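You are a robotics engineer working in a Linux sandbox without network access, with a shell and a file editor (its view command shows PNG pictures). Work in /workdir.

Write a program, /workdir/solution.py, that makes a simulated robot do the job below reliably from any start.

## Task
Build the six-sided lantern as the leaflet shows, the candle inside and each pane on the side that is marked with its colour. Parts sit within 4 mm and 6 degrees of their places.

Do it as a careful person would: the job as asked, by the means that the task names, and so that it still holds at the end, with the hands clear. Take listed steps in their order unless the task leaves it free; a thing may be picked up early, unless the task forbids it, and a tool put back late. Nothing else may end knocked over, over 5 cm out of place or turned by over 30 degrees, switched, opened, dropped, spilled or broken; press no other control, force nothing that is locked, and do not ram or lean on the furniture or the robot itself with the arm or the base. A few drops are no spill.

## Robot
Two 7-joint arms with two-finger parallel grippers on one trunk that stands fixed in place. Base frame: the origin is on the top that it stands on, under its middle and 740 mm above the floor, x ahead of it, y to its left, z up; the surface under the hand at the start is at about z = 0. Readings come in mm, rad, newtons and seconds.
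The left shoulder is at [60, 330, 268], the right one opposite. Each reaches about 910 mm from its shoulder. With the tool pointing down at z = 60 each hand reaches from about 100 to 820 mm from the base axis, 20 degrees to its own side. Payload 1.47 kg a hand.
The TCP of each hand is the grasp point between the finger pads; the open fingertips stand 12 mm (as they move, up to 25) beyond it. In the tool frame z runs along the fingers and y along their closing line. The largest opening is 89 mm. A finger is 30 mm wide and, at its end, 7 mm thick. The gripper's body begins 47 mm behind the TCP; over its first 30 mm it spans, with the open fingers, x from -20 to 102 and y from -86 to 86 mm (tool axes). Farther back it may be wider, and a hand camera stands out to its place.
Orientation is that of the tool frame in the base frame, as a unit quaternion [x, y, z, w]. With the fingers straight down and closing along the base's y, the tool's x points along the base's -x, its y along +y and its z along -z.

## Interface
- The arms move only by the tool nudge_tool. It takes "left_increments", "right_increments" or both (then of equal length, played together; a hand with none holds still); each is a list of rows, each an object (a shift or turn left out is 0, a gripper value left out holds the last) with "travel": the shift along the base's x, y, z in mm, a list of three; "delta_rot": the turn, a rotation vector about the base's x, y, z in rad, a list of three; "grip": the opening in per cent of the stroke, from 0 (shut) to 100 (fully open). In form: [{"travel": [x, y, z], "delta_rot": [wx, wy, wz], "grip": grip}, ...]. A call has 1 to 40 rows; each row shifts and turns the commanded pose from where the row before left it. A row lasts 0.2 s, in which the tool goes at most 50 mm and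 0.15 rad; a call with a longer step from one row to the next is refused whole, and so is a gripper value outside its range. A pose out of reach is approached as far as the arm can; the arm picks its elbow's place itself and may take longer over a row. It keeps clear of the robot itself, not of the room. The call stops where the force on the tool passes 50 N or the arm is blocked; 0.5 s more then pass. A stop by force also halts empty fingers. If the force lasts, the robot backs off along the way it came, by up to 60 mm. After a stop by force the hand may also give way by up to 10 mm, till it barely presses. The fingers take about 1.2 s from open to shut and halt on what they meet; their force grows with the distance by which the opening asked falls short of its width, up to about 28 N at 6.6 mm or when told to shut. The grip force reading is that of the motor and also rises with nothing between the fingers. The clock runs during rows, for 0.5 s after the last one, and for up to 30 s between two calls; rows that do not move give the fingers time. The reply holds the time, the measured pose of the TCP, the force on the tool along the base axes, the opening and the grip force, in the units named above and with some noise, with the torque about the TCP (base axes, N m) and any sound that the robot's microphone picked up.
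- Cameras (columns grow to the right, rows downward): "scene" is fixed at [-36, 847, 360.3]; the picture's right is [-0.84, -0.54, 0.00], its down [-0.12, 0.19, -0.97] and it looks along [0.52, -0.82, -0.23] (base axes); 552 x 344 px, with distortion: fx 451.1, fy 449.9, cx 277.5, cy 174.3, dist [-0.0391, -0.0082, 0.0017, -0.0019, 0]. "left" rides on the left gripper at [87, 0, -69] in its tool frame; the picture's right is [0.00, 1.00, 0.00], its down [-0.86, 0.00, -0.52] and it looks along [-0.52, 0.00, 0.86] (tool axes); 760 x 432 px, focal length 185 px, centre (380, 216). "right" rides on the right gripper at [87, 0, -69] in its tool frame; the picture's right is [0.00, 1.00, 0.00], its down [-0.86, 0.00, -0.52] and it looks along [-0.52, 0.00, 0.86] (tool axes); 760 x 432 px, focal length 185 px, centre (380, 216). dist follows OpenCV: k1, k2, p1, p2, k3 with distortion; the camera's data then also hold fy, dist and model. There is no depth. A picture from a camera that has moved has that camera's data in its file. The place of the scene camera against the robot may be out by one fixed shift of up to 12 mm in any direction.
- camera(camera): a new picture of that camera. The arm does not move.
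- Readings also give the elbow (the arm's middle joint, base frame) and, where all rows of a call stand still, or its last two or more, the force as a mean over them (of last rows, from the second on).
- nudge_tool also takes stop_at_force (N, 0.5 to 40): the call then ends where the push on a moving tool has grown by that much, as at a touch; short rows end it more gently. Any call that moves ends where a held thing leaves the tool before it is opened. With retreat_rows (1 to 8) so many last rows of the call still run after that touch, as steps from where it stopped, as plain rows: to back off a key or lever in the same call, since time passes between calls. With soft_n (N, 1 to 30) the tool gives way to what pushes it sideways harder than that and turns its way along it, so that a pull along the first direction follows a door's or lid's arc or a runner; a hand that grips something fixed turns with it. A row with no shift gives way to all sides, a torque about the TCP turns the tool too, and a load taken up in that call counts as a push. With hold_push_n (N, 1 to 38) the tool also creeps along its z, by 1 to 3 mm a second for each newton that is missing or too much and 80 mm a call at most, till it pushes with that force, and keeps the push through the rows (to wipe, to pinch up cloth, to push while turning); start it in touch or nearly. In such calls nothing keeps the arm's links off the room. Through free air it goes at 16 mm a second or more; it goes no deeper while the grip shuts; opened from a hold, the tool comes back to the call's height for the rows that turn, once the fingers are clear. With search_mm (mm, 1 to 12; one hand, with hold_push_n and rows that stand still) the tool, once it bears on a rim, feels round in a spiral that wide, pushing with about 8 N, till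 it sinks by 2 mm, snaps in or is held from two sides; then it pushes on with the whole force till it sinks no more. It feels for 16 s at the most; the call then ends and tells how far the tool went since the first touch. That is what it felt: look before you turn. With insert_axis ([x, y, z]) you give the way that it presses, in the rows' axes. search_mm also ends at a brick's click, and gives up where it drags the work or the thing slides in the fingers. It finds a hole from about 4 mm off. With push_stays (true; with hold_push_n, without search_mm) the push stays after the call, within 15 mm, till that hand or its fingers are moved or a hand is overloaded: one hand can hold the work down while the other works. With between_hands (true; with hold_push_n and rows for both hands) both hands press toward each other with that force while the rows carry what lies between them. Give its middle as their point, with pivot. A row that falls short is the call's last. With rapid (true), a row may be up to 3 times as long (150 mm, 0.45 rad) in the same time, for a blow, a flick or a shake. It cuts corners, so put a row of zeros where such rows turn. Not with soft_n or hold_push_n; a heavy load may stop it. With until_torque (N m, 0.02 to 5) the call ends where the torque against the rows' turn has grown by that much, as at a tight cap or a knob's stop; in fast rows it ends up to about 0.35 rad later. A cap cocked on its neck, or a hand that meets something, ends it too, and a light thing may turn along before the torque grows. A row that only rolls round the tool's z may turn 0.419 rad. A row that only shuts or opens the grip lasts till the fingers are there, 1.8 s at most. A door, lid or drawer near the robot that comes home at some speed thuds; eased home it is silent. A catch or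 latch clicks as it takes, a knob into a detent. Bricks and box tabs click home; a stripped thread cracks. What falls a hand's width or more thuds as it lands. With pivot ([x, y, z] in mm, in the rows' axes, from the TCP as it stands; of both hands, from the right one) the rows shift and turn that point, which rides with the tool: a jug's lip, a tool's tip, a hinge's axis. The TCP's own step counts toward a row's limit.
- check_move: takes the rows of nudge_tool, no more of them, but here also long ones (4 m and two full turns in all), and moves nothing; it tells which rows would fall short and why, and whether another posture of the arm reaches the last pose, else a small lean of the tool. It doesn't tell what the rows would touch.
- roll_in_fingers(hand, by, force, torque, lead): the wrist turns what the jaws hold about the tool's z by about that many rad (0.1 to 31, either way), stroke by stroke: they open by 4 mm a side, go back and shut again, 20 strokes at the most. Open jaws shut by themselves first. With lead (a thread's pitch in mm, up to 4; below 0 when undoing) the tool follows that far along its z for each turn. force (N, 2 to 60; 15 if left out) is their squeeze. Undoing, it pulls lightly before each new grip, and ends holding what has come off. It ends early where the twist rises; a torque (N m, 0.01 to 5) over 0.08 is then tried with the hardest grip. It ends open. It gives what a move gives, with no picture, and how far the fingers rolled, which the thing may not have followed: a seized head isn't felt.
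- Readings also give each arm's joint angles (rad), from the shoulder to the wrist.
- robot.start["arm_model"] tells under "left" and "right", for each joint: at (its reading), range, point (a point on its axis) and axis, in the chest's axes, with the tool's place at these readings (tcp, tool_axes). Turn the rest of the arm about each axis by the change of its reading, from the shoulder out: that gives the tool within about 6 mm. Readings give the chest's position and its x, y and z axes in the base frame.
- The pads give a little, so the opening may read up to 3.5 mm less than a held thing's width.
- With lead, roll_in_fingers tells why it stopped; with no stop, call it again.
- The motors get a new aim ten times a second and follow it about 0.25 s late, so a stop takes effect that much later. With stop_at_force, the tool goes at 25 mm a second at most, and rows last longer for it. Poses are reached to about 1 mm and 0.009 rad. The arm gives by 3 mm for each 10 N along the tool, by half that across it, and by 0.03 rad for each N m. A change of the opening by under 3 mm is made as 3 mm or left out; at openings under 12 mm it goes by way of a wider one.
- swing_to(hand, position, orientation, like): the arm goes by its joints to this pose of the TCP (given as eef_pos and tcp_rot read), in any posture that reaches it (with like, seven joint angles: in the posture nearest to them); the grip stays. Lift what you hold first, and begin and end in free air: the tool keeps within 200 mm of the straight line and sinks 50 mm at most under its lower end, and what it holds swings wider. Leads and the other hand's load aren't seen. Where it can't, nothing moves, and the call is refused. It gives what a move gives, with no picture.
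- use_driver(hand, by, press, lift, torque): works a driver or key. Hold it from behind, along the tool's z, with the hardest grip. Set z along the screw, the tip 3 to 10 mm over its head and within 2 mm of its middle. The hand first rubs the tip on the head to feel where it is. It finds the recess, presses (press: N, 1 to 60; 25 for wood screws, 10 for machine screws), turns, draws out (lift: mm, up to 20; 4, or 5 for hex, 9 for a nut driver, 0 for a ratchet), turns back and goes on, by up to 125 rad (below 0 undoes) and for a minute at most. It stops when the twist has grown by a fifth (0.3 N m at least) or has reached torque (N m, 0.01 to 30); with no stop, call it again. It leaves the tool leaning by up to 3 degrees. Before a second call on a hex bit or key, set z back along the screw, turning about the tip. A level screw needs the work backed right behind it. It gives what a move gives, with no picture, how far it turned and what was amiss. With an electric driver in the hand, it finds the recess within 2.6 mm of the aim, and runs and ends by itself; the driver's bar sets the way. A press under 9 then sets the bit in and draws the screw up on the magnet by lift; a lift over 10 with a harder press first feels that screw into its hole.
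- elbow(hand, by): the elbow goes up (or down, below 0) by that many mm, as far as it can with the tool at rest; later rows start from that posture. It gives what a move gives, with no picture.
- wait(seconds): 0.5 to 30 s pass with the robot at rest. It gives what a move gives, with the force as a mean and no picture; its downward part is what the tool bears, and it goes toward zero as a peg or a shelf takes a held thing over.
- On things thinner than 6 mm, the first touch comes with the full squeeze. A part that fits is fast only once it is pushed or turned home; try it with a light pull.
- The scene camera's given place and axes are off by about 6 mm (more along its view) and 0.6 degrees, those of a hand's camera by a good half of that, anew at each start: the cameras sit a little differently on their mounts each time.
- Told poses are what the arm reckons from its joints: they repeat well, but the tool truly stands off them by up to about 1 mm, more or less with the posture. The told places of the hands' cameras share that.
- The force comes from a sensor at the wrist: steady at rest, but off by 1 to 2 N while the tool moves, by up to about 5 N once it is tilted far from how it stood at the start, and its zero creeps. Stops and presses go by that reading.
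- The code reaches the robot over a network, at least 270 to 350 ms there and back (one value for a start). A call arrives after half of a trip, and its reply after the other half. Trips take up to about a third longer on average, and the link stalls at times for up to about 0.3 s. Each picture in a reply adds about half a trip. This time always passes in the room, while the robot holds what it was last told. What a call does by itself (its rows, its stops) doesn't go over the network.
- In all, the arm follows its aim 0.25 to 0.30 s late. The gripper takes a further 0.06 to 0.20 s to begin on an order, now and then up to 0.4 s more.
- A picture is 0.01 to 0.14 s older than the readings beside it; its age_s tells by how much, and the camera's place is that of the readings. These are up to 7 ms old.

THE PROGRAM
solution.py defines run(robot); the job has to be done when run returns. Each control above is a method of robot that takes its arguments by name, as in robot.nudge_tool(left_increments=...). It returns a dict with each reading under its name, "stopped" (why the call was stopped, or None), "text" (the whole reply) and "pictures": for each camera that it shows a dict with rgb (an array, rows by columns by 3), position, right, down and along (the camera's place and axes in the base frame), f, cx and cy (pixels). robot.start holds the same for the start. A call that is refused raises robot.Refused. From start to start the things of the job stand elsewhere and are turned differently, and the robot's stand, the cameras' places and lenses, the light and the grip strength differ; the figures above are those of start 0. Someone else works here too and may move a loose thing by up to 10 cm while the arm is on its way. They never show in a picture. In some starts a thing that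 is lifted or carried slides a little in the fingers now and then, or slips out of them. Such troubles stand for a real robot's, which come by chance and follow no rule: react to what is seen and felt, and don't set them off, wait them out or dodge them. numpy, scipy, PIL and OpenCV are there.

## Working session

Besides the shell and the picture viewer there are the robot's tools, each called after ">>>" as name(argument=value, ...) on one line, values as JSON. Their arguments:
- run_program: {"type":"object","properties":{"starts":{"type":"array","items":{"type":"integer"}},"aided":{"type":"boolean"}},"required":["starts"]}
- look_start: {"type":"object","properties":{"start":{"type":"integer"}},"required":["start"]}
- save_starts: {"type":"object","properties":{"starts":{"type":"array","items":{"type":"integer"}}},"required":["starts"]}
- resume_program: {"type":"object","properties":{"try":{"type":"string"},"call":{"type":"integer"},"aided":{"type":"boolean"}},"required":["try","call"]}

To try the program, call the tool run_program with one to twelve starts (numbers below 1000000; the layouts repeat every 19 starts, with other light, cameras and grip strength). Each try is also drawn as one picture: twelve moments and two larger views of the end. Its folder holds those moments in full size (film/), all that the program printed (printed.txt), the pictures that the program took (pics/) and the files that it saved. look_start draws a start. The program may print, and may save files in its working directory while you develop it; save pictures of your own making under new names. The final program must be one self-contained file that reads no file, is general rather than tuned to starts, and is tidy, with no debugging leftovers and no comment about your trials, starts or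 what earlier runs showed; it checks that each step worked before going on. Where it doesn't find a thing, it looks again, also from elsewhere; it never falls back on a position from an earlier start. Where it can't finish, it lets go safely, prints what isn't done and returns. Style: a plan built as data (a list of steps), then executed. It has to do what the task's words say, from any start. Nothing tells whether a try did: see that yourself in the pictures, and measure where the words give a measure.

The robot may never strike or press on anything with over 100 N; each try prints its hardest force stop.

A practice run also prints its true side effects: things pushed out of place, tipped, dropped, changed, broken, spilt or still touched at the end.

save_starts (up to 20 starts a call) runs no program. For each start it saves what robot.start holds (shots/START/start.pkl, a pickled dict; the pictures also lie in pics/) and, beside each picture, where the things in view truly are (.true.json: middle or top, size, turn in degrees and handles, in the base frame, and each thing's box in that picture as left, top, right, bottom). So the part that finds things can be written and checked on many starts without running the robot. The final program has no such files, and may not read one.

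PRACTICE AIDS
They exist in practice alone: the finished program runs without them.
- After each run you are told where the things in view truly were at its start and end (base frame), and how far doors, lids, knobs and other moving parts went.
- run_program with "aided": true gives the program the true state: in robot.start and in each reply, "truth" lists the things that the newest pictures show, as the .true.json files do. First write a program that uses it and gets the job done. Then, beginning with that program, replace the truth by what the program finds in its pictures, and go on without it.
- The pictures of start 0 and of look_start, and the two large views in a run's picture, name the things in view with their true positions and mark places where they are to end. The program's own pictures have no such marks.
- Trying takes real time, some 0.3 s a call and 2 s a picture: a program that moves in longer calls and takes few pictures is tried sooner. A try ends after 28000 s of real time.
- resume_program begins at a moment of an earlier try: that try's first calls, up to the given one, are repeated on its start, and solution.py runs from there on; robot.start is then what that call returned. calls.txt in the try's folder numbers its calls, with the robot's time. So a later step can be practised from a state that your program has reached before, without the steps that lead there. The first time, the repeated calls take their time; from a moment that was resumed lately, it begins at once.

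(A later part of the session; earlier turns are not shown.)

```bash
cd /workdir && cat src/e_hands.py
```

```text
# ---------------------------------------------------------------- moving

TOOL_DOWN = np.diag([-1.0, 1.0, -1.0, 1.0])
SIDEWAYS = twist([0, 0, 0, 0, 90, 0])           # lays a tool level that points down, with its camera on top
STROKE = 89.0
TRAVEL_HEIGHT = 280.0
MEETING = np.array([420.0, 0.0, 250.0])         # where the hands show and pass things to each other
EXTRA_ROOMS = (0, 60, 300)  # what an elbow may stick out beyond its room, if there is no other way
TRUNK_ROOM = 150.0          # the least distance of an elbow from the trunk's axis
ELBOW_ROOM = 130.0          # what stands beside the robot is unknown, so the elbows stay this close or as they began


class Trouble(Exception):
    """A step did not go as planned."""


def tool_at(spot, heading, z=None):
    """The tool pointing down at this spot, its camera looking along the heading."""
    return place(spot[0], spot[1], spot[2] if z is None else z, heading) @ TOOL_DOWN


def heading_of(tool):
    _, _, z, w = Rotation.from_matrix((tool @ TOOL_DOWN)[:3, :3]).as_quat()
    return np.degrees(2 * np.arctan2(z, w))


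def raised(at, by):
    return place(z=by) @ at


def at_height(at, z):
    return raised(at, z - at[2, 3])


def blend(a, b, share):
    turn = Rotation.from_matrix(b[:3, :3] @ a[:3, :3].T).as_rotvec()
    return frame(Rotation.from_rotvec(turn * share).as_matrix() @ a[:3, :3], a[:3, 3] + (b[:3, 3] - a[:3, 3]) * share)


def straight(a, b, step=40.0, turn=7.0):
    change = untwist(inverse(a) @ b)
    count = int(max(1, np.ceil(np.linalg.norm(change[:3]) / step), np.ceil(np.linalg.norm(change[3:]) / turn)))
    return [blend(a, b, (k + 1) / count) for k in range(count)]


def rows_along(start, path):
    return [{"travel": (b[:3, 3] - a[:3, 3]).tolist(),
             "delta_rot": Rotation.from_matrix(b[:3, :3] @ a[:3, :3].T).as_rotvec().tolist()}
            for a, b in zip([start] + path, path)]


class Arm:
    """The links of one arm. Like the robot, it follows a path with the least turning of its joints."""

    def __init__(self, model, chest):
        self.zero, self.limits = np.array(model["at"]), np.array(model["range"])
        self.points = np.add(model["point"], chest)
        self.axes = model["axis"] / np.linalg.norm(model["axis"], axis=1, keepdims=True)
        self.tool = frame(Rotation.from_matrix(np.transpose(model["tool_axes"])).as_matrix(), np.add(model["tcp"], chest))

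    def links(self, joints):
        """The tool's place, and a point on each joint's axis with that axis."""
        moved, points, axes = np.eye(4), [], []
        for point, axis, change in zip(self.points, self.axes, joints - self.zero):
            points.append(apply(moved, point))
            axes.append(moved[:3, :3] @ axis)
            turn = cv2.Rodrigues(axis * change)[0]
            moved = moved @ frame(turn, point - turn @ point)
        return moved @ self.tool, np.array(points), np.array(axes)

    def solve(self, joints, goal):
        """The posture near this one that reaches the goal, or None."""
        for _ in range(30):
            tool, points, axes = self.links(joints)
            miss = np.r_[(goal[:3, 3] - tool[:3, 3]) / 1000, cv2.Rodrigues(goal[:3, :3] @ tool[:3, :3].T)[0].ravel()]
            if np.linalg.norm(miss) < 0.001:
                free = (joints > self.limits[:, 0] + 0.05) & (joints < self.limits[:, 1] - 0.05)
                return joints if free.all() and joints[3] > 0.7 and np.hypot(*points[3, :2]) > TRUNK_ROOM else None
            step = np.linalg.pinv(np.vstack([np.cross(axes, tool[:3, 3] - points).T / 1000, axes.T])) @ miss
            joints = joints + step / max(1, abs(step).max() / 0.2)
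        return None

    def sticks_out(self, joints):
        """How far the elbow's housing stands out sideways past the shoulder."""
        _, points, axes = self.links(joints)
        outward, hub = np.sign(points[0, 1]), points[3] - 115 * axes[3]
        rim = outward * hub[1] + 45 * np.hypot(axes[3, 0], axes[3, 2])
        return max(rim, outward * points[2, 1] + 60) - abs(points[0, 1])

    def follows(self, joints, path, room):
        """Whether the arm gets along the path from this posture with that much room for its elbow."""
        for goal in path:
            joints = self.solve(joints, goal)
            if joints is None or self.sticks_out(joints) > room:
                return False
        return True


class Hand:
    """One arm with its gripper and camera. Its places are those that its camera reckons with."""

    def __init__(self, robot, name, readings):
        self.robot, self.name, self.readings = robot, name, readings
        self.side = 1 if name == "left" else -1
        self.arm = Arm(robot.start["arm_model"][name], robot.start["chest position"])
        self.shoulder = self.arm.points[0, :2]
        self.mount = np.eye(4)
        self.offset = np.zeros(3)
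        self.part = self.grasp = self.taken_at = None       # the part in the fingers, how and where it was picked up
        self.known = self.seemed = self.held = None         # its place in the tool frame: see hold and has_slid
        self.elbow_room = max(ELBOW_ROOM, self.arm.sticks_out(np.array(self.read("joint angles"))))

    def read(self, what):
        return self.readings[f"{self.name}_{what}"]

    @property
    def at(self):
        return frame(Rotation.from_quat(self.read("tcp_rot")).as_matrix(), self.offset + self.read("eef_pos"))

    def aside(self, by=330):
        return tool_at([430, self.side * by, 330], 180)

    def level(self, back):
        """The tool pointing across to the other hand's side, that far back from where it would pass a part."""
        return tool_at(MEETING + [0, self.side * (back - 40), 0], self.side * 90) @ SIDEWAYS

    def polar(self, at):
        x, y = at[:2, 3] - self.shoulder
        return np.hypot(x, y), np.degrees(np.arctan2(y, x))

    def wrist(self, at):
        """The wrist's turn from the middle of its range, where the camera looks back at the shoulder."""
        return wrap(heading_of(at) - self.polar(at)[1] - 180)

    def looking_at(self, at, wrist, z):
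        """The tool over a place with the wrist turned by that much, so that its camera has a good view of it."""
        heading = self.polar(at)[1] + 180 - self.side * wrist
        return tool_at(at[:3, 3] + 30 * place(yaw=heading)[:3, 0], heading, z)

    def arc(self, a, b, step=40.0, turn=7.5):
        """A path round the shoulder on which the wrist does not pass its stop."""
        ends = np.array([[*self.polar(at), at[2, 3], self.wrist(at)] for at in (a, b)])
        leans = [inverse(tool_at(at[:3, 3], heading_of(at))) @ at for at in (a, b)]
        radius, azimuth, z, wrist = ends[1] - ends[0]
        length = np.linalg.norm([radius, np.radians(azimuth) * ends[:, 0].max(), z])
        angle = np.hypot(azimuth + wrist, np.linalg.norm(untwist(inverse(leans[0]) @ leans[1])[3:]))
        count = int(max(1, np.ceil(length / step), np.ceil(angle / turn)))
        path = []
        for share in (np.arange(count) + 1) / count:
            radius, azimuth, z, wrist = ends[0] + (ends[1] - ends[0]) * share
            spot = np.r_[self.shoulder + radius * place(yaw=azimuth)[:2, 0], z]
            path.append(tool_at(spot, azimuth + wrist + 180) @ blend(*leans, share))
        return path

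    def route(self, a, b, **pace):
        """The path between two places: up if need be, across at a safe height, and down."""
        over_a, over_b = (at_height(at, max(at[2, 3], TRAVEL_HEIGHT)) for at in (a, b))
        return straight(a, over_a, **pace) + self.arc(over_a, over_b, **pace) + straight(over_b, b, **pace)

    def posture(self, path, extra_room=0):
        """Joint angles at the path's beginning from which the arm can follow it with its elbow tucked in, or None."""
        azimuth, wrist = np.radians([self.polar(path[0])[1], self.wrist(path[0])])
        for swivel in (0, 0.4, -0.4, 0.8, -0.8, 1.2, -1.2, 1.6, -1.6):
            seed = np.array([-self.side * azimuth + swivel, 0, -swivel, 1.9, 0, 1.25, self.side * wrist])
            joints = self.arm.solve(seed, path[0])
            if joints is not None and self.arm.follows(joints, path, self.elbow_room + extra_room):
                return joints
        return None

    def swing(self, path, joints=None):
        """Brings the hand up, and over to the high place where a path begins, in a posture that suits that path."""
        goal = path[0]
        for extra_room in EXTRA_ROOMS:
            joints = self.posture(path, extra_room) if joints is None else joints
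        if joints is None:
            raise Trouble(f"the {self.name} arm does not reach there")
        self.rise()
        try:
            reply = self.robot.swing_to(hand=self.name, position=goal[:3, 3].tolist(), like=joints.tolist(),
                                        orientation=Rotation.from_matrix(goal[:3, :3]).as_quat().tolist())
        except self.robot.Refused as refusal:
            raise Trouble(f"the {self.name} arm cannot swing there ({refusal})")
        self.readings.update(reply)
        if reply["stopped"]:
            raise Trouble(f"the {self.name} arm did not get there ({reply['stopped']})")

    def send(self, rows, opening=None, **options):
        """Plays the rows, and returns why they were stopped, if they were."""
        if opening is not None:
            rows = [dict(row, grip=float(np.clip(100 * opening / STROKE, 0, 100))) for row in rows]
        for first in range(0, len(rows), 40):
            reply = self.robot.nudge_tool(**{f"{self.name}_increments": rows[first:first + 40]}, **options)
            self.readings.update(reply)
            if reply["stopped"]:
                return reply["stopped"]
        return None

    def follow(self, path, opening=None):
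        stopped = self.send(rows_along(self.at, path) + [{"travel": [0, 0, 0]}] * 2, opening)
        miss = untwist(inverse(path[-1]) @ self.at)
        if stopped or np.linalg.norm(miss[:3]) > 15 or np.linalg.norm(miss[3:]) > 4:
            raise Trouble(f"the {self.name} arm did not get there ({stopped or 'out of reach'})")

    def manages(self, path, extra_room):
        return self.arm.follows(np.array(self.read("joint angles")), path, self.elbow_room + extra_room + 15)

    def travel(self, goal):
        """Goes to the goal by a safe way, changing the arm's posture first if that keeps the elbow tucked in."""
        path = self.arc(self.at, goal, 25) if gap(self.at, goal) < 25 else self.route(self.at, goal)
        high = at_height(self.at, max(self.at[2, 3], TRAVEL_HEIGHT + 50))
        for extra_room in EXTRA_ROOMS:
            if self.manages(path, extra_room):
                return self.follow(path)
            joints = self.posture([high] + self.route(high, goal), extra_room)
            if joints is not None:
                self.glide(high)
                self.swing([high], joints)
                return self.follow(self.route(self.at, goal))
        raise Trouble(f"the {self.name} arm cannot get there with this grip")

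    def rise(self, step=40.0):
        if self.at[2, 3] < TRAVEL_HEIGHT - 10:
            self.glide(at_height(self.at, TRAVEL_HEIGHT), step=step)

    def glide(self, goal, opening=None, step=25.0):
        self.follow(straight(self.at, goal, step), opening)

    def settle(self, goal, within=0.3):
        """Comes to the goal as closely as the joints allow."""
        for attempt in range(5):
            miss = untwist(inverse(self.at) @ goal)
            if np.linalg.norm(miss[:2]) < within + 0.04 * attempt and abs(miss[2]) < 1 and abs(miss[3:]).max() < 0.35:
                return
            self.glide(goal, step=12)
        if np.linalg.norm(self.at[:3, 3] - goal[:3, 3]) > 3:
            raise Trouble(f"the {self.name} arm is held back")

    def shift(self, by, step, opening=None, **options):
        """A straight move from the commanded place, which leaves a sideways press as it is."""
        count = int(max(1, np.ceil(np.linalg.norm(by) / step)))
        return self.send([{"travel": (np.array(by, float) / count).tolist()}] * count, opening, **options)

    def feel(self, by, step, force, **options):
        """Shifts by that much or till it touches, and tells whether it touched."""
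        return self.shift(by, step, stop_at_force=force, **options) is not None

    def feel_down(self, by, step, force, **options):
        return by > 0.2 and self.feel([0, 0, -by], step, force, **options)

    def lower(self, goal, guarded):
        """Comes down to the goal, feeling its way over the last stretch; tells whether it got there untouched."""
        self.glide(raised(goal, np.clip(self.at[2, 3] - goal[2, 3], 0, guarded)))
        return not self.feel_down(self.at[2, 3] - goal[2, 3], 5, 5)

    def push_home(self, goal, depth):
        """Pushes the part down into a seat that deep, yielding sideways at its mouth.

        Returns how far it stays short of the goal, or None if it meets nothing.
        """
        def short():
            return self.at[2, 3] - goal[2, 3]
        touched = (self.feel_down(short() - max(depth - 20, -7), 1.5, 10, soft_n=1)
                   or self.feel_down(short() - 8, 4, 8) or self.feel_down(short() + 7, 1.5, 8))
        return short() if touched else None

    def withdraw(self):
        """Takes a level hand back from the meeting place and aside."""
        if lean_of(self.at) > 70:
            self.glide(self.level(130))
            path = self.arc(self.at, self.aside())
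            if self.manages(path, 0):
                self.follow(path)
            else:
                self.swing(path[-1:])

    def can_follow(self, path):
        reply = self.robot.check_move(**{f"{self.name}_increments": rows_along(self.at, path)})
        return not reply.get("would fall short")

    def grip(self, opening):
        self.send([{}], opening)

    def close_on(self, goal, out, grasp):
        """Feels its way in to a grip and closes, or else backs out. Across a part it first finds what that lies on."""
        growth, self.grasp = finger_length(grasp.width) - finger_length(grasp.opening), grasp
        touched = self.feel(goal[:3, 3] - self.at[:3, 3] - (growth + 3) * grasp.across * out, 5 - 2 * grasp.across, 5)
        if not touched or grasp.across and (self.at[:3, 3] - goal[:3, 3]) @ out < 4:
            if grasp.across:
                self.shift(growth * out, 3)
            else:
                self.settle(goal)
            self.grip(0)
            if self.holds():
                return True
            self.grip(grasp.opening)
        self.shift(60 * out, 10)
        return False

    def holds(self):
        return abs(self.read("opening") - self.grasp.width) < min(4, self.grasp.width / 2)

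    def let_go(self):
        self.part.left_at, self.part = self.at, None
        self.grip(self.grasp.opening)

    def look(self):
        view = View(self.robot.camera(camera=self.name)["pictures"][self.name], self.mount, self.read("opening"))
        self.offset = view.tool[:3, 3] - self.read("eef_pos")
        return view

    def hold(self, held, seemed=None):
        """Notes the part's place in the tool frame, and where the hand's own camera then makes it out to be."""
        self.known = self.held = held
        self.seemed = held if seemed is None else seemed

    def has_slid(self, view, others):
        """Whether the part has moved in the fingers by more than their own camera can follow."""
        if not self.holds():
            raise Trouble("it slipped out of the fingers")
        seems = fit_in_hand(view, self.part, self.known, others)
        if seems is None or np.linalg.norm(seems[:3, 3] - self.seemed[:3, 3]) > 4:
            return True
        self.held = seems @ inverse(self.seemed) @ self.known
        return False
```

```bash
cd /workdir && cat src/f_world.py
```

```text
# ---------------------------------------------------------------- what stands on the table

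@dataclass
class Kind:
    name: str
    shape: Shape            # as it is seen from close by
    standing: Shape         # as it is seen on a plinth or holder
    rough: Shape            # as it is seen when it may lie anyhow
    tone: str
    rolls: bool
    period: int             # the turn after which it is the same again
    grip: float             # the TCP's height above its foot
    width: float            # what the jaws close on
    opening: float          # the jaws' gap on the way in
    turns: dict             # the headings that the hand may have against it, each with its cost
    tries: list             # the shifts along and across the hand, and the turns, with which it is offered to its seat
    lying_grips: tuple      # how far from its foot it may be picked up when it lies


ANY_TURN = dict.fromkeys(range(0, 360, 15), 0)
GROOVE_IN_SIGHT = {60: 0, 90: 0, 30: 10, -60: 0, -90: 0, -30: 10}
POST_TURNS = {**GROOVE_IN_SIGHT, **dict.fromkeys((0, 120, 150, 180, -150, -120), 60)}


def both_ways(*offsets):
    return [(0, 0, 0)] + [tuple(sign * value for value in offset) for offset in offsets for sign in (1, -1)]


SHIFTS = both_ways((1.2, 0, 0), (0, 1.2, 0), (2.5, 0, 0), (0, 2.5, 0), (4, 0, 0))
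TWISTS = both_ways((0, 0, 4), (2.5, 0, 0), (0, 0, 8), (2.5, 0, 4), (2.5, 0, -4), (0, 0, 12), (0, 2, 0), (5, 0, 0))
KINDS = {kind.name: kind for kind in (
    Kind("candle", CANDLE, CANDLE, CANDLE, "cream", rolls=True, period=45,
         grip=42, width=38, opening=62, turns=ANY_TURN, tries=SHIFTS, lying_grips=(0,)),
    Kind("post", POST, plain_post_shape().loop(ring(9, POST_LENGTH - 1.8)), round_post_shape(), "brass", rolls=True, period=360,
         grip=POST_LENGTH - 17, width=18, opening=36, turns=POST_TURNS, tries=TWISTS, lying_grips=(55, 45, 35, 25, 15)),
    Kind("pane", PANE, loose_pane_shape(), PANE, "glass", rolls=False, period=180,
         grip=PANE_HEIGHT - 18, width=4, opening=22, turns={0: 0, 180: 0}, tries=SHIFTS, lying_grips=(42, 32, 22, 12, 54)),
    Kind("roof", ROOF, ROOF, ROOF, "brass", rolls=False, period=60,
         grip=95, width=20.4, opening=45, turns=ANY_TURN, tries=SHIFTS, lying_grips=()))}

# A place for a part on a thing, and how far the part sinks into it.
Seat = namedtuple("Seat", "thing local depth")


class Part:
    """A part of the kit. It lies at its local place on a thing, or is on its way."""

    def __init__(self, kind, home):
        self.kind, self.home = KINDS[kind], home
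        self.colour, self.thing, self.local = None, None, None
        self.fitted, self.failures, self.evidence = False, 0, 0.0
        self.left_at, self.missed_at = None, []         # where a hand last had it, and where grips on it failed
        self.views = []                                 # those that show it, if it has gone astray
        self.move_to(home.thing, home.local)

    def move_to(self, thing, local=None):
        if self.thing:
            self.thing.parts.remove(self)
        self.thing, self.local = thing, local
        if thing:
            thing.parts.append(self)

    @property
    def at(self):
        return self.thing.at @ self.local

    @property
    def middle(self):
        return self.at @ place(*self.kind.rough.filling.mean(0))

    @property
    def tone(self):
        return self.colour or self.kind.tone


class Thing:
    """What stands on the table as one: a plinth or holder with the parts in it, or a part by itself."""

    def __init__(self, name, body, period):
        self.name, self.body, self.period = name, body, period
        self.at, self.parts = None, []
        self.freedom = np.array([1, 1, 0, 0, 0, period > 0], float)
        self.least_share = 0.6 if period else 0.45

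    def shape(self, without=None):
        shape = Shape().add(self.body, np.eye(4))
        for part in self.parts:
            if part is not without:
                shape.add(part.kind.standing, part.local)
        return shape


class Table:
    def __init__(self):
        self.plinth = Thing("plinth", plinth_shape(), 60)
        self.ground = Thing("table", Shape(), 0)            # bears the parts that have gone astray
        self.ground.at = np.eye(4)
        self.things, self.parts, self.marks = [self.plinth], [], None
        for thing, kind, slots, depth in ((Thing("roof", Shape(), 60), "roof", [np.eye(4)], 0),
                                          (Thing("post holder", POST_HOLDER, 180), "post", POST_SLOTS, TENON),
                                          (Thing("pane holder", PANE_HOLDER, 180), "pane", PANE_SLOTS, 16),
                                          (Thing("candle", Shape(), 0), "candle", [np.eye(4)], 0)):
            self.things.append(thing)
            self.parts += [Part(kind, Seat(thing, slot, depth)) for slot in slots]

    def shape(self, without=None):
        """All that has been found, in the base frame, but for one thing or part."""
        shape = Shape()
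        for thing in self.things + [self.ground]:
            if thing.at is not None and thing is not without:
                shape.add(thing.shape(without), thing.at)
        return shape

    def spare(self, kind, colour=None):
        """The parts of that kind and colour which are not yet in the lantern."""
        return [part for part in self.parts if not part.fitted and part.kind.name == kind and colour in (None, part.colour)]

    def free_seats(self, step):
        """The step's seats that are still empty; of the sides, the one with its mark next to the last part."""
        fitted = [part for part in self.plinth.parts if part.fitted]
        places = [at for k, at in enumerate(step.seats) if not step.colour or self.marks[k] == step.colour]
        places = [at for at in places if all(part.kind.name != step.kind or gap(part.local, at) > 5 for part in fitted)]
        if step.colour:
            places = [min(places, key=lambda at: gap(at, fitted[-1].local))]
        return [Seat(self.plinth, at, step.depth) for at in places]

    def search(self, views, thing, near=False, calibrated=True):
        """The best fit of a thing to the views, anywhere or near its last place; None if none is good.

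        Before the cameras are calibrated it is fitted to one view only, in which it may seem to float or be sunk.
        """
        shape, others = thing.shape(), self.shape(without=thing)
        area, yaws = WORK_AREA, np.arange(0, max(thing.period, 5), 5)
        if near:
            area = thing.at[:2, 3] + np.array([[-140], [140]])
            yaws = yaw_of(thing.at) + (np.arange(-45, 46, 5) if thing.period else yaws)
        found = []
        for at in likely_places(views, shape, area, yaws):
            best = best_views(views, shape, at, others, 2 if calibrated else 1)
            at = snap(best, shape, [at], others, 8 * thing.freedom)
            if calibrated:
                one = fit(best, shape, at, others, 20 * thing.freedom)
            else:
                one = fit(best, shape, at, others, ON_TABLE + [0, 0, 10, 0, 0, 0], reaches=(4, 2.5, 1.5, 1, 1))
            if one.share > thing.least_share + 0.05 and one.count >= 30:
                found.append((one.share + colour_match(best, shape, one.at, others), one))
        return max(found, key=lambda pair: pair[0])[1] if found else None

    def track(self, view, thing, load):
        """Brings a thing's place up to date from one view, and tells whether it was seen."""
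        shape, others = thing.shape(), self.shape(without=thing).add(load, view.tool)
        found = fit([view], shape, snap([view], shape, [thing.at], others, 7 * thing.freedom, toll=2), others,
                    4 * thing.freedom)
        if found.share > thing.least_share and found.count >= 15:
            thing.at = found.at
        return thing.at is found.at or not shape.solids

    def locate(self, views, part, guesses):
        """The best fit of a single part to the views, near one of these places; the earlier ones are likelier."""
        shape, others = part.kind.shape, self.shape(without=part)
        freedom = np.array([1, 1, 3, 2, 2, 2 * (part.kind.name != "candle")])
        fits = [fit(views, shape, snap(views, shape, [at], others, [0, 0, 2, 0, 0, 0]), others, freedom) for at in guesses]
        return fits[np.argmax([found.share - 0.02 * k for k, found in enumerate(fits)])]

    def sits(self, views, part):
        """Whether the views show the part down in its seat."""
        found = self.locate(views, part, [raised(part.at, z) for z in range(0, 17, 4)])
        miss = untwist(inverse(part.at) @ found.at)
        if part.colour and colour_votes(views, [part.colour], apply(part.at, PANE_FACE), self.shape(without=part)) < 0.4:
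            return False
        return found.share > 0.6 and np.linalg.norm(miss[:3]) < 3.5 and np.linalg.norm(miss[3:]) < 5

    def find_seated(self, views, part, seats):
        """Tells whether the views show a part in one of these seats, and notes that."""
        for seat in seats:
            part.move_to(seat.thing, seat.local)
            found, before = self.search(views, seat.thing, near=seat.depth > 0), seat.thing.at
            seat.thing.at = found.at if found else before
            if self.sits(best_views(views, part.kind.shape, part.at, self.shape(without=part), 3), part):
                part.fitted = seat.thing is self.plinth
                return True
            seat.thing.at = seat.thing.at if seat.depth else before
        part.move_to(None)
        return False

    def find_stray(self, views, part, seats):
        """Tells whether the views show a part anywhere and anyhow, perhaps askew in a seat, and notes that."""
        kind, others = part.kind, self.shape(without=part)
        known = [other for other in self.parts if other.thing and other is not part]
        maps = [unexplained(view, part, known) for view in views]
        spots = [apply(seat.thing.at @ seat.local, kind.rough.corners.mean(0)) for seat in seats]
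        trials = [fill_blob(views, maps, kind.rough, spot) for spot in [*spots, *blobs(views, maps)]]
        most, found = max(votes for _, votes in trials), []
        for at, votes in trials:
            if votes > 0:
                best = best_views(views, kind.rough, at, others)
                one = fit_loose(best, kind, at, others)
                merit = one.share * one.count / (one.count + 25)
                if merit > 0.55:
                    found.append((merit + 0.2 * votes / most, best, one.at))
        if found:
            self.note_stray(part, *max(found, key=lambda one: one[0])[1:])
        return bool(found)

    def note_stray(self, part, views, at):
        if part.kind.name == "post" and lean_of(at) < 60:
            at = turned_by_grooves(views, at, self.shape(without=part))
        part.views, points, others = views, part.kind.rough.filling, self.shape(without=part)
        lifted = [raised(at, by) for by in np.arange(0, 6, 0.5)]
        sunk = [-min(others.clearance(apply(at, points)).min(), apply(at, points)[:, 2].min(), 0) for at in lifted]
        part.move_to(self.ground, lifted[np.argmin(sunk + 0.1 * np.arange(len(sunk)))])

    def track_stray(self, view, part):
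        """Brings a stray part's place up to date with one more view, and tells whether that shows it."""
        views, others = part.views[-5:] + [view], self.shape(without=part)
        at = fit_loose(views, part.kind, part.at, others, reaches=(2.5, 1.5, 1, 1)).at
        self.note_stray(part, views, at)
        return fit([view], part.kind.rough, at, others, np.ones(6), reaches=(1.5, 1)).share > 0.4

    def read_grooves(self, view):
        """A post stands in its slot either way round; the notches in its top tell which."""
        for post in self.parts:
            if post.kind.name == "post" and post.thing is post.home.thing:
                if view.shows(apply(post.at, np.vstack(NOTCHES)), Shape(), self.shape(without=post)).all():
                    post.evidence += notch_contrast(view, post.at)
                if post.evidence < 0:
                    post.local, post.evidence = post.local @ place(yaw=180), -post.evidence
                    post.home = post.home._replace(local=post.home.local @ place(yaw=180))

    def read_colours(self, views):
        """Reads the colours of the plinth's marks and of the panes, and tells whether they are all clear."""
        panes = self.spare("pane")
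        marks = [apply(self.plinth.at @ place(yaw=60 * k + 30), MARK) for k in range(6)]
        self.marks = two_of_each(np.array([colour_votes(views, MARK_TONES, points, self.shape(without=self.plinth))
                                           for points in marks]))
        colours = two_of_each(np.array([colour_votes(views, COLOURS, apply(pane.at, PANE_FACE), self.shape(without=pane))
                                        for pane in panes]))
        if not (self.marks and colours):
            return False
        for k, (pane, colour) in enumerate(zip(panes, colours)):
            pane.colour = colour
            self.plinth.body.patch(MARK_TONES[COLOURS.index(self.marks[k])], apply(place(yaw=60 * k + 30), MARK))
        return True


# ---------------------------------------------------------------- choosing a grip

# In the part's frame: the tool's place and the direction from which it comes. One from across needs a second hand.
Grip = namedtuple("Grip", "tool out across width opening cost")
Way = namedtuple("Way", "hand part grip seat joints path")
CAMERA_HOUSING = block(np.linspace(62, 106, 5), np.linspace(-24, 24, 5), np.linspace(-150, -56, 9))
TILTS = {0: 0, -10: 25, -20: 60, -30: 110, 10: 40, 20: 80}
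WRIST_RANGE = 140.0
OTHER_SHOULDER_ROOM = 235.0


def grips_from_above(part):
    kind = part.kind
    for (turn, turn_cost), (tilt, tilt_cost) in product(kind.turns.items(), TILTS.items()):
        tool = tool_at([0, 0, kind.grip], turn) @ twist([0, 0, 0, 0, tilt, 0])
        yield Grip(tool, np.array([0, 0, 1]), False, kind.width, kind.opening, turn_cost + tilt_cost)


def grips_from_across(part):
    """Grips on the lower half of a part that lies, with the fingertips no deeper than what it lies on."""
    kind, uppermost = part.kind, np.degrees(np.arctan2(part.at[2, 1], part.at[2, 0]))
    turns = uppermost + np.arange(-30, 31, 15) if kind.rolls else range(0, 360, 90)
    ends = [np.eye(4)] + [end_for_end(np.eye(4), PANE_HEIGHT)] * (kind.name == "pane")
    for end, turn, (rank, height) in product(ends, turns, enumerate(kind.lying_grips)):
        depth, width, _ = np.ptp(apply(place(yaw=-turn), kind.rough.corners), axis=0)
        spot = [depth / 2 - min(depth, 35) + finger_length(width), 0, height]
        tool = end @ place(yaw=turn) @ tool_at(spot, 0) @ SIDEWAYS
        yield Grip(tool, -tool[:3, 2], True, width, width + 18, 300 + 10 * rank)


def room_for(hand_shape, tool, obstacles):
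    """How near the hand at that place comes to these points; below 0 where they are inside it."""
    points = apply(inverse(tool), obstacles)
    points = points[(points[:, 2] < 45) & (np.linalg.norm(points, axis=1) < 220)]
    return hand_shape.clearance(points).min(initial=99)


def crowding(hand_shape, tool, obstacles):
    """The cost of coming nearer to the obstacles than is comfortable."""
    room = room_for(hand_shape, tool, obstacles)
    return 40 * max(0.0, 8 - room) + 120 * max(0.0, -1 - room)


def kit_points(table, part):
    """Points on all the kit but this part."""
    shape = table.shape(without=part)
    others = [other for other in table.parts if other.thing and other is not part]
    return np.vstack([shape.edges[::2, 0], shape.corners] + [apply(other.at, other.kind.rough.filling) for other in others])


def room_points(table, part, hands):
    """Points on the robot's columns, on a hand that holds the part out, and on the leaflet behind the kit."""
    points = [apply(hand.at, CAMERA_HOUSING) for hand in hands if hand.part]
    for x, y, radius in [(*hand.shoulder, 70) for hand in hands] + [(0, 0, 45)]:
        points += [ring(radius, z) + [x, y, 0] for z in range(10, 340, 25)]
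    for at, reach in ((part.at, 100 if part.kind.name == "roof" else 55), (table.plinth.at, 105)):
        wall = block([max(at[0, 3] + reach, 480)], at[1, 3] + np.arange(-150, 151, 20), range(0, 260, 20))
        points.append(wall + np.outer(wall[:, 2], [0.5, 0, 0]))
    return np.vstack(points)


def is_blocked(hand_shape, tool, kit, solids):
    """Whether the hand at that place would be in the table or in the kit."""
    corners = apply(tool, hand_shape.corners)
    return min(corners[:, 2].min(), solids.clearance(corners).min(), room_for(hand_shape, tool, kit)) < -1.5


def grips_by_cost(table, part, seats, hands):
    """All the ways to get the part from where it is to one of the seats, the most comfortable first."""
    astray, kit, solids = part.thing is table.ground, kit_points(table, part), table.shape(without=part)
    obstacles = np.vstack([kit, room_points(table, part, hands)])
    turned = [seat._replace(local=seat.local @ place(yaw=yaw)) for seat in seats for yaw in range(0, 360, part.kind.period)]
    found = []
    for grip in [*grips_from_above(part), *grips_from_across(part)]:
        start, hand_shape = part.at @ grip.tool, gripper_shape(grip.opening - 3).solid(CAMERA_HOUSING)
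        if min(-start[2, 2], part.at[2, :3] @ grip.out) < 0.55:
            continue
        if astray and any(is_blocked(hand_shape, backed_off(part, grip, by), kit, solids) for by in (2, 20, 45)):
            continue
        start_cost = grip.cost + crowding(hand_shape, start, obstacles) + lean_of(start) * (1 + 2 * astray)
        start_cost += 150 * sum(abs(untwist(inverse(start) @ at)).max() < 8 for at in part.missed_at)
        for hand, other in (hands, hands[::-1]):
            if grip.across:
                seat, end = None, hand.level(0)
                shoulder_room = max(hand.polar(seat.thing.at @ seat.local)[0] for seat in seats)
            else:
                seat = min(turned, key=lambda seat: abs(hand.wrist(seat.thing.at @ seat.local @ grip.tool)))
                end = seat.thing.at @ seat.local @ grip.tool
                shoulder_room = other.polar(end)[0]
            wrist = max(abs(hand.wrist(at)) for at in (start, end))
            awkward = wrist > WRIST_RANGE or min(shoulder_room, other.polar(start)[0]) < OTHER_SHOULDER_ROOM
            if not hand.part and (astray or not awkward):
                reach = max(hand.polar(start)[0] - other.polar(start)[0], 0) + 0.2 * hand.polar(end)[0]
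                cost = start_cost + crowding(hand_shape, end, obstacles) + 0.5 * wrist + reach + 400 * awkward
                found.append((cost, hand, grip, seat, end))
    return sorted(found, key=lambda way: way[0])


def backed_off(part, grip, by):
    """The tool's place that far from the grip, on the line along which it comes."""
    return part.at @ place(*by * grip.out) @ grip.tool


def ways(table, part, seats, hands):
    """Yields the grips that an arm can carry through, first those which keep its elbow tucked in."""
    grips = grips_by_cost(table, part, seats, hands)
    for extra_room, dearer_by in ((0, 120), (60, 120), (300, 120), (0, 500), (300, 500), (300, 2000)):
        for cost, hand, grip, seat, end in grips:
            if cost > grips[0][0] + dearer_by:
                break
            near = backed_off(part, grip, 75)
            over = at_height(near, max(TRAVEL_HEIGHT, near[2, 3] + 30))
            path = [over] + straight(over, near, 60) + [backed_off(part, grip, 0), near, over]
            path += hand.route(over, end, step=70, turn=25)
            joints = hand.posture(path, extra_room)
            if joints is not None:
                yield Way(hand, part, grip, seat, joints, path)


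def level_room(points, obstacles):
    """How much room these points have on average, seen from above."""
    return np.minimum(cKDTree(obstacles[:, :2]).query(points[:, :2])[0], 45).mean()


def shoves(table, part, hands):
    """Yields ways to shove a part that cannot be gripped to where it has more room, the most promising first."""
    body, solids, kit = apply(part.at, part.kind.rough.filling), table.shape(without=part), kit_points(table, part)
    obstacles, middle = np.vstack([kit, room_points(table, part, hands)]), body.mean(0)
    finger, found = gripper_shape(0).solid(CAMERA_HOUSING), []
    least = min(solids.clearance(body).min(), 0) - 2
    for bearing, length in product(range(0, 360, 15), (45, 75, 110)):
        along = place(yaw=bearing)[:3, 0]
        if any(solids.clearance(body + by * along).min() < least for by in range(15, length + 1, 15)):
            continue
        gain = level_room(body + length * along, obstacles) - 0.05 * length
        if not (WORK_AREA[0] + 90 < middle[:2] + length * along[:2]).all():
            continue
        for tip, aside, turn in product({1, DECK + 3, max(1, middle[2] - 10)}, (0, -12, 12), range(0, 360, 90)):
            ahead = apply(inverse(place(*middle[:2], tip, bearing) @ place(y=aside)), body)
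            ahead = ahead[(abs(ahead[:, 1]) < 10) & (ahead[:, 2] > 1)]
            if len(ahead):
                spot = apply(place(*middle[:2], tip, bearing), [ahead[:, 0].min() - 26, aside, finger_length(0)])
                line = [tool_at(spot + by * along, bearing + turn) for by in np.linspace(0, length + 15, 6)]
                found.append((0.1 * abs(aside) + 0.03 * abs(tip - middle[2]) - gain, line))
    for _, line in sorted(found, key=lambda one: one[0]):
        if room_for(finger, line[0], body) > 3 and not any(is_blocked(finger, at, obstacles, solids) for at in line):
            path = [at_height(line[0], TRAVEL_HEIGHT), *line, at_height(line[-1], TRAVEL_HEIGHT)]
            for hand in sorted(hands, key=lambda hand: abs(hand.polar(line[0])[0] - 380)):
                joints = hand.posture(path) if abs(hand.wrist(line[0])) < WRIST_RANGE else None
                if joints is not None:
                    yield Way(hand, part, None, None, joints, path)
```

```bash
cd /workdir && cat src/g_job.py
```

```text
# ---------------------------------------------------------------- the job

# The leaflet's steps: which part goes in, its possible places on the plinth, and how far it sinks in there.
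Step = namedtuple("Step", "kind colour seats depth")
PLAN = [Step("candle", None, [place(z=RECESS_FLOOR)], DECK - RECESS_FLOOR),
        *[Step("post", None, SOCKETS, TENON)] * 6,
        *[Step("pane", colour, SIDES, POST_TOP - DECK) for colour in 2 * COLOURS],
        Step("roof", None, [place(z=POST_TOP - ROOF_SKIRT)], ROOF_SKIRT)]
ATTEMPTS = 7                # for each part

# Where the hands go to look over the table: x, y, z and heading. The further rounds serve if something is missing.
LOOK_OUTS = [[(460, -260, 330, 190), (450, 180, 330, 180), (420, 450, 330, 200), (450, -50, 330, 180)],
             [(300, -200, 300, 150), (330, 300, 300, 240), (480, 330, 300, 120), (330, 60, 300, 200)],
             [(450, -150, 300, 260), (450, 80, 300, 100), (300, 450, 300, 150), (280, -50, 300, 230)]]
PASSING_LOOKS = [(50, 110), (110, 0), (0, 0)]                                # the wrist's turn and the way aside
CALIBRATION_LOOKS = [(100, 280), (100, 170), (0, 170), (-100, 170)]         # the wrist's turn and the height


class Builder:
    def __init__(self, robot):
        readings = dict(robot.start)
        self.hands = Hand(robot, "left", readings), Hand(robot, "right", readings)
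        self.table = Table()

    def other(self, hand):
        return self.hands[hand is self.hands[0]]

    def make_room(self, hand, path):
        """Takes the other hand out of the way of this one's path, unless it is holding a part out."""
        other = self.other(hand)
        aside = np.clip(260 + max(other.side * at[1, 3] for at in path), 0, 460)
        if other.side * other.at[1, 3] < aside - 15 and not other.part:
            other.swing([other.aside(max(aside, 330))])

    def bring(self, hand, path, joints=None):
        """Swings an empty hand to the beginning of a path."""
        self.make_room(hand, path)
        hand.swing(path, joints)

    def look_over(self, look_outs):
        """Views from these places, each with the hand that took it."""
        views = []
        for x, y, z, heading in look_outs:
            hand = self.hands[y < 0]
            self.bring(hand, [tool_at([x, y, z], heading)])
            views.append((hand, hand.look()))
        return views

    def look_round(self, spot):
        """Views of a spot from three sides, as far as the nearer hand gets there."""
        hand, views = min(self.hands, key=lambda hand: abs(hand.polar(spot)[0] - 380)), []
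        for wrist in (100, 0, -100):
            try:
                self.bring(hand, [hand.looking_at(spot, wrist, TRAVEL_HEIGHT)])
                views.append(hand.look())
            except Trouble:
                continue
        return views

    def survey(self):
        """Finds the kit, calibrates both cameras on the plinth, and reads the colours."""
        table, seen, calibrated = self.table, [], False
        for look_outs in LOOK_OUTS:
            seen += self.look_over(look_outs)
            if not calibrated:
                found = table.search([view for _, view in seen], table.plinth, calibrated=False)
                if not found:
                    continue
                table.plinth.at, calibrated = at_height(found.at, 0), True
                seen += [(hand, view) for hand in self.hands[::-1] for view in self.calibrate(hand)]
                for hand, view in seen:
                    view.mount = hand.mount
            views = [view for _, view in seen]
            for thing in table.things:
                if thing.at is None:
                    found = table.search(views, thing)
                    thing.at = found and found.at
            if all(thing.at is not None for thing in table.things) and table.read_colours(views):
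                for view in views:
                    table.read_grooves(view)
                return
        missing = [thing.name for thing in table.things if thing.at is None]
        raise Trouble(f"not found: {', '.join(missing)}" if missing else "the colours cannot be told apart")

    def calibrate(self, hand):
        """Works out how the hand's camera sits on its mount from views round the plinth, and returns these."""
        plinth = self.table.plinth
        for _ in range(3):
            self.bring(hand, [hand.looking_at(plinth.at, *look) for look in CALIBRATION_LOOKS])
            sightings = []
            for look in CALIBRATION_LOOKS:
                hand.follow(hand.arc(hand.at, hand.looking_at(plinth.at, *look)))
                view = hand.look()
                found = self.table.search([view], plinth, near=True, calibrated=False)
                if found:
                    plinth.at = at_height(found.at, 0)
                    sightings.append((view, found.at))
            found = len(sightings) > 2 and fit_mount(sightings, plinth.body)
            if found and found.share > 0.7:
                hand.mount, plinth.at = sightings[0][0].mount, found.at
                return [view for view, _ in sightings]
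        raise Trouble(f"the {hand.name} camera gives no clear view of the plinth")

    def watch(self, hand, thing, wary=True):
        """Takes a look that brings the held part's place and the thing's up to date, and tells whether all is well.

        If either has moved much, the hand leaves its place to find out how.
        """
        view = hand.look()
        if hand.part and hand.has_slid(view, self.table.shape()) and wary:
            self.inspect(hand)
            return False
        load = Shape().add(hand.part.kind.shape, hand.held) if hand.part else Shape()
        if thing and not self.table.track(view, thing, load):
            self.find_again(hand, thing)
            return False
        if not hand.part:
            self.table.read_grooves(view)
        return True

    def find_again(self, hand, thing):
        """Looks for a thing that is no longer where it was, from above and from both sides."""
        hand.rise()
        above, views = hand.at, []
        for aside in (0, 110, -110):
            try:
                hand.travel(place(y=hand.side * aside) @ above)
            except Trouble:
                continue
            views.append(hand.look())
            found = self.table.search(views, thing, near=True)
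            if found:
                thing.at = found.at
                return
        raise Trouble(f"the {thing.name} is out of sight")

    def inspect(self, hand):
        """Shows the held part to the other hand's camera, which sees from the side how it sits between the pads."""
        other, part = self.other(hand), hand.part
        spot = MEETING + [0, hand.side * 55, 60]
        hand.travel(place(*spot, 180 - heading_of(hand.at)) @ frame(hand.at[:3, :3], np.zeros(3)))
        path = [other.aside()] + other.arc(other.aside(), other.level(130))
        other.swing(path)
        other.follow(path)
        views = [hand.look(), other.look()]
        other.withdraw()
        if not hand.holds():
            raise Trouble("it slipped out of the fingers")
        held = fit_from_two_sides(views, part, hand.known)
        if held is not None:
            hand.hold(held, fit_in_hand(views[0], part, held, self.table.shape()))

    def approach(self, options):
        """Brings a hand to the beginning of the first of these ways that is open, and returns that way or None."""
        for way in islice(options, 8):
            try:
                self.bring(way.hand, way.path, way.joints)
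            except Trouble:
                continue
            if way.hand.can_follow(way.path):
                return way
        return None

    def take(self, way):
        """Picks the part up, unless a closer look calls for another way; tells whether it did."""
        hand, part, grip, planned = way.hand, way.part, way.grip, way.part.at
        for back in (max(200 - (planned @ grip.tool)[2, 3], 75) if lean_of(planned) < 15 else 75, 50):
            hand.glide(backed_off(part, grip, back), grip.opening)
            if part.thing is not self.table.ground:
                if not self.watch(hand, part.thing):
                    return False
            elif not self.table.track_stray(hand.look(), part):
                raise Trouble("it is not where it was seen")
            if abs(untwist(inverse(planned) @ part.at)).max() > 15:
                hand.rise()
                return False
        goal, out = backed_off(part, grip, 0), part.at[:3, :3] @ grip.out
        hand.settle(backed_off(part, grip, 45), within=1.0)
        if not hand.close_on(goal, out, grip):
            part.missed_at.append(goal)
            raise Trouble("the fingers did not get hold of it")
        miss = (inverse(hand.at) @ goal)[:3, 3]
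        hand.part, hand.taken_at = part, hand.at
        hand.hold(place(miss[0], 0, miss[2]) @ inverse(grip.tool))
        part.move_to(None)
        if self.other(hand).part:
            self.other(hand).let_go()
            self.other(hand).withdraw()
        stopped = hand.shift(25 * out, 5)
        if stopped:
            raise Trouble(stopped)
        hand.rise(step=15)
        return True

    def pass_over(self, giver, seats):
        """Holds a part upright that was picked up lying, and takes it by its top with the other hand."""
        taker, part, table = self.other(giver), giver.part, self.table
        giver.travel(giver.level(0))
        spot, views = (giver.at @ giver.held), [giver.look()]
        looks = [place(y=taker.side * aside) @ taker.looking_at(spot, wrist, MEETING[2] + 190) for wrist, aside in PASSING_LOOKS]
        self.bring(taker, looks)
        for look in looks:
            taker.follow(taker.arc(taker.at, look))
            views.append(taker.look())
        held = fit_from_two_sides(views, part, giver.held) if giver.holds() else None
        if held is None:
            raise Trouble("it is not seen in the fingers")
        at = views[0].tool @ held
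        table.ground.body = views[0].gripper
        try:
            table.note_stray(part, views, at if at[2, 2] > 0 else end_for_end(at, PANE_HEIGHT))
            for _ in range(3):
                way = self.approach(ways(table, part, seats, self.hands))
                if way and self.take(way):
                    return way
        finally:
            table.ground.body = Shape()
        raise Trouble("the other hand cannot take it")

    def offer(self, hand, seat, along, across, turn):
        """One try to push the held part into its seat, a little off the place that is seen; tells if it went in."""
        hides_seat = hand.part.kind.name == "roof"

        def goal():
            at = seat.thing.at @ seat.local @ place(yaw=turn) @ inverse(hand.held)
            return frame(np.eye(3), place(yaw=heading_of(at))[:3, :2] @ [along, across]) @ at

        def stand_point():
            radius, azimuth = hand.polar(goal())
            about_shoulder = place(*hand.shoulder, yaw=hand.side * np.degrees(120 * hides_seat / radius))
            return at_height(about_shoulder @ inverse(place(*hand.shoulder)) @ goal(), TRAVEL_HEIGHT)

        for wary in (True, True, False, False):
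            hand.travel(stand_point())
            if not self.watch(hand, seat.thing, wary):
                continue
            hand.travel(at_height(goal(), TRAVEL_HEIGHT))
            if not hand.lower(raised(goal(), seat.depth + 10), 25):
                self.inspect(hand)
            elif self.watch(hand, None if hides_seat else seat.thing, wary):
                break
        else:
            raise Trouble("it cannot be lined up with its place")
        hand.settle(raised(goal(), seat.depth + 10))
        near_enough = np.clip(seat.depth / 3, 4, 7)
        short = hand.push_home(goal(), seat.depth)
        if short is not None and near_enough < short < seat.depth - 5:
            short = hand.push_home(goal(), seat.depth)
        if not hand.holds():
            raise Trouble("it slipped out of the fingers")
        if short is not None and short < near_enough:
            return True
        hand.shift([0, 0, max(10, goal()[2, 3] + seat.depth + 10 - hand.at[2, 3])], 4)
        return False

    def put(self, hand, seat):
        """Puts the held part into a seat and lets go of it."""
        part = hand.part
        for count, offset in enumerate(2 * part.kind.tries[:1] + part.kind.tries):
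            if count % 5 == 2:
                self.inspect(hand)
            if self.offer(hand, seat, *offset):
                hand.let_go()
                part.move_to(seat.thing, seat.local)
                hand.shift([0, 0, 60], 10)
                return
        raise Trouble("it does not go into its place")

    def confirm(self, hand, part):
        """Looks at a part that has been let go of, from up to three sides, till it is seen to sit in its place."""
        spot, heading, inward = hand.at[:3, 3], heading_of(hand.at), -np.sign(hand.wrist(hand.at))
        for turn in (60, 100, 140):
            hand.travel(tool_at(spot, heading + inward * turn))
            view = hand.look()
            if self.table.track(view, part.thing, Shape()) and self.table.sits([view], part):
                part.fitted = True
                return
        raise Trouble("it is not seen to sit in its place")

    def put_back(self, hand):
        """Puts the held part back in its holder, or else lays it down where it was picked up."""
        part = hand.part
        if not hand.grasp.across:
            with suppress(Trouble):
                self.make_room(hand, [part.home.thing.at])
                self.put(hand, part.home)
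        if hand.part and hand.holds():
            with suppress(Trouble):
                self.make_room(hand, [hand.taken_at])
                hand.travel(raised(hand.taken_at, 40))
            hand.feel_down(hand.at[2, 3], 4, 4)
        if hand.part:
            hand.let_go()

    def free_hands(self):
        """Leaves both hands empty, upright and above the kit."""
        for hand in self.hands:
            if hand.part:
                hand.part.move_to(None)
                if not hand.holds():
                    hand.let_go()
            hand.withdraw()
        for hand in sorted(self.hands, key=lambda hand: hand.part is not None):
            if hand.part:
                self.put_back(hand)
            hand.rise(step=15)

    def look_for(self, part, seat=None):
        """Finds out where a part is after a mishap: back in its holder, in the seat that it was bound for, or astray."""
        spot = part.left_at = part.middle if part.thing else part.left_at
        seats = [part.home] + ([seat] if seat and gap(spot, seat.thing.at @ seat.local) < 40 else [])
        views = self.look_round(spot)
        if views and self.table.find_seated(views, part, seats):
            return True
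        for look_outs in LOOK_OUTS:
            views += [view for _, view in self.look_over(look_outs)]
            if self.table.find_seated(views, part, seats) or self.table.find_stray(views, part, seats):
                break
        return True

    def fetch(self, part, seats):
        """Takes a part to one of the seats, and finds out where it is after a mishap; tells whether there was a way."""
        way = self.approach(ways(self.table, part, seats, self.hands))
        try:
            if way and self.take(way):
                way = way if way.seat else self.pass_over(way.hand, seats)
                self.put(way.hand, way.seat)
                self.confirm(way.hand, part)
        except Trouble as trouble:
            print(f"{name_of(part.colour, part.kind.name)}: {trouble}")
            self.free_hands()
            self.look_for(part, way.seat)
        return bool(way)

    def shove(self, part):
        """Shoves a stray part gently with shut fingers to where it has more room; tells whether there was a way."""
        way = self.approach(shoves(self.table, part, self.hands))
        if way:
            hand, start, end = way.hand, way.path[1], way.path[-2]
            hand.glide(at_height(start, 170), opening=0)
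            hand.settle(at_height(start, 165), within=1.0)
            if hand.feel_down(hand.at[2, 3] - start[2, 3] + 3, 4, 4):
                hand.shift([0, 0, 1], 1)
            along = end[:3, 3] - start[:3, 3]
            hand.feel(along, 4, 4)
            hand.shift(-6 * unit(along), 3)
            hand.rise(step=15)
            self.look_for(part)
        return bool(way)

    def advance(self, steps):
        """Works at these steps till one is done, and returns it.

        They go in order, but a part gone astray comes first. If it is hemmed in on its holder, the others there do.
        """
        table = self.table
        step_of = {part: step for step in steps[::-1] for part in table.spare(step.kind, step.colour)}

        def moves(part):
            if not part.thing:
                yield (4,), part, partial(self.look_for, part)
                return
            astray, nearness = part.thing is table.ground, min(hand.polar(part.at)[0] for hand in self.hands)
            rank = 2 * (not astray), steps.index(step_of[part]), part.failures, nearness
            yield rank, part, partial(self.fetch, part, table.free_seats(step_of[part]))
            if astray:
                yield (3 if gap(part.middle, part.home.thing.at) < 80 else 1,), part, partial(self.shove, part)

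        while True:
            options = [move for part in step_of if part.failures < ATTEMPTS for move in moves(part)]
            part = next((part for _, part, act in sorted(options, key=lambda move: move[0]) if act()), None)
            if not part:
                raise Trouble(f"no {steps[0].kind} can be got into its place")
            if part.fitted:
                return step_of[part]
            part.failures += 1

    def stand_clear(self):
        """Lets go of what is still held, and takes both hands up and aside."""
        for act in (self.free_hands, *(partial(hand.swing, [hand.aside()]) for hand in self.hands)):
            try:
                act()
            except (Trouble, self.hands[0].robot.Refused) as trouble:
                print(trouble)


def name_of(colour, kind):
    return f"{colour} {kind}" if colour else kind


def run(robot):
    builder, to_do = Builder(robot), list(PLAN)
    try:
        builder.survey()
        while to_do:
            to_do.remove(builder.advance([step for step in to_do if step.kind == to_do[0].kind]))
    except (Trouble, robot.Refused) as trouble:
        print(f"Stopped: {trouble}.")
    builder.stand_clear()
    left = ", ".join(name_of(step.colour, step.kind) for step in to_do)
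    print(f"Not done: {left}." if to_do else "The lantern is built.")
```

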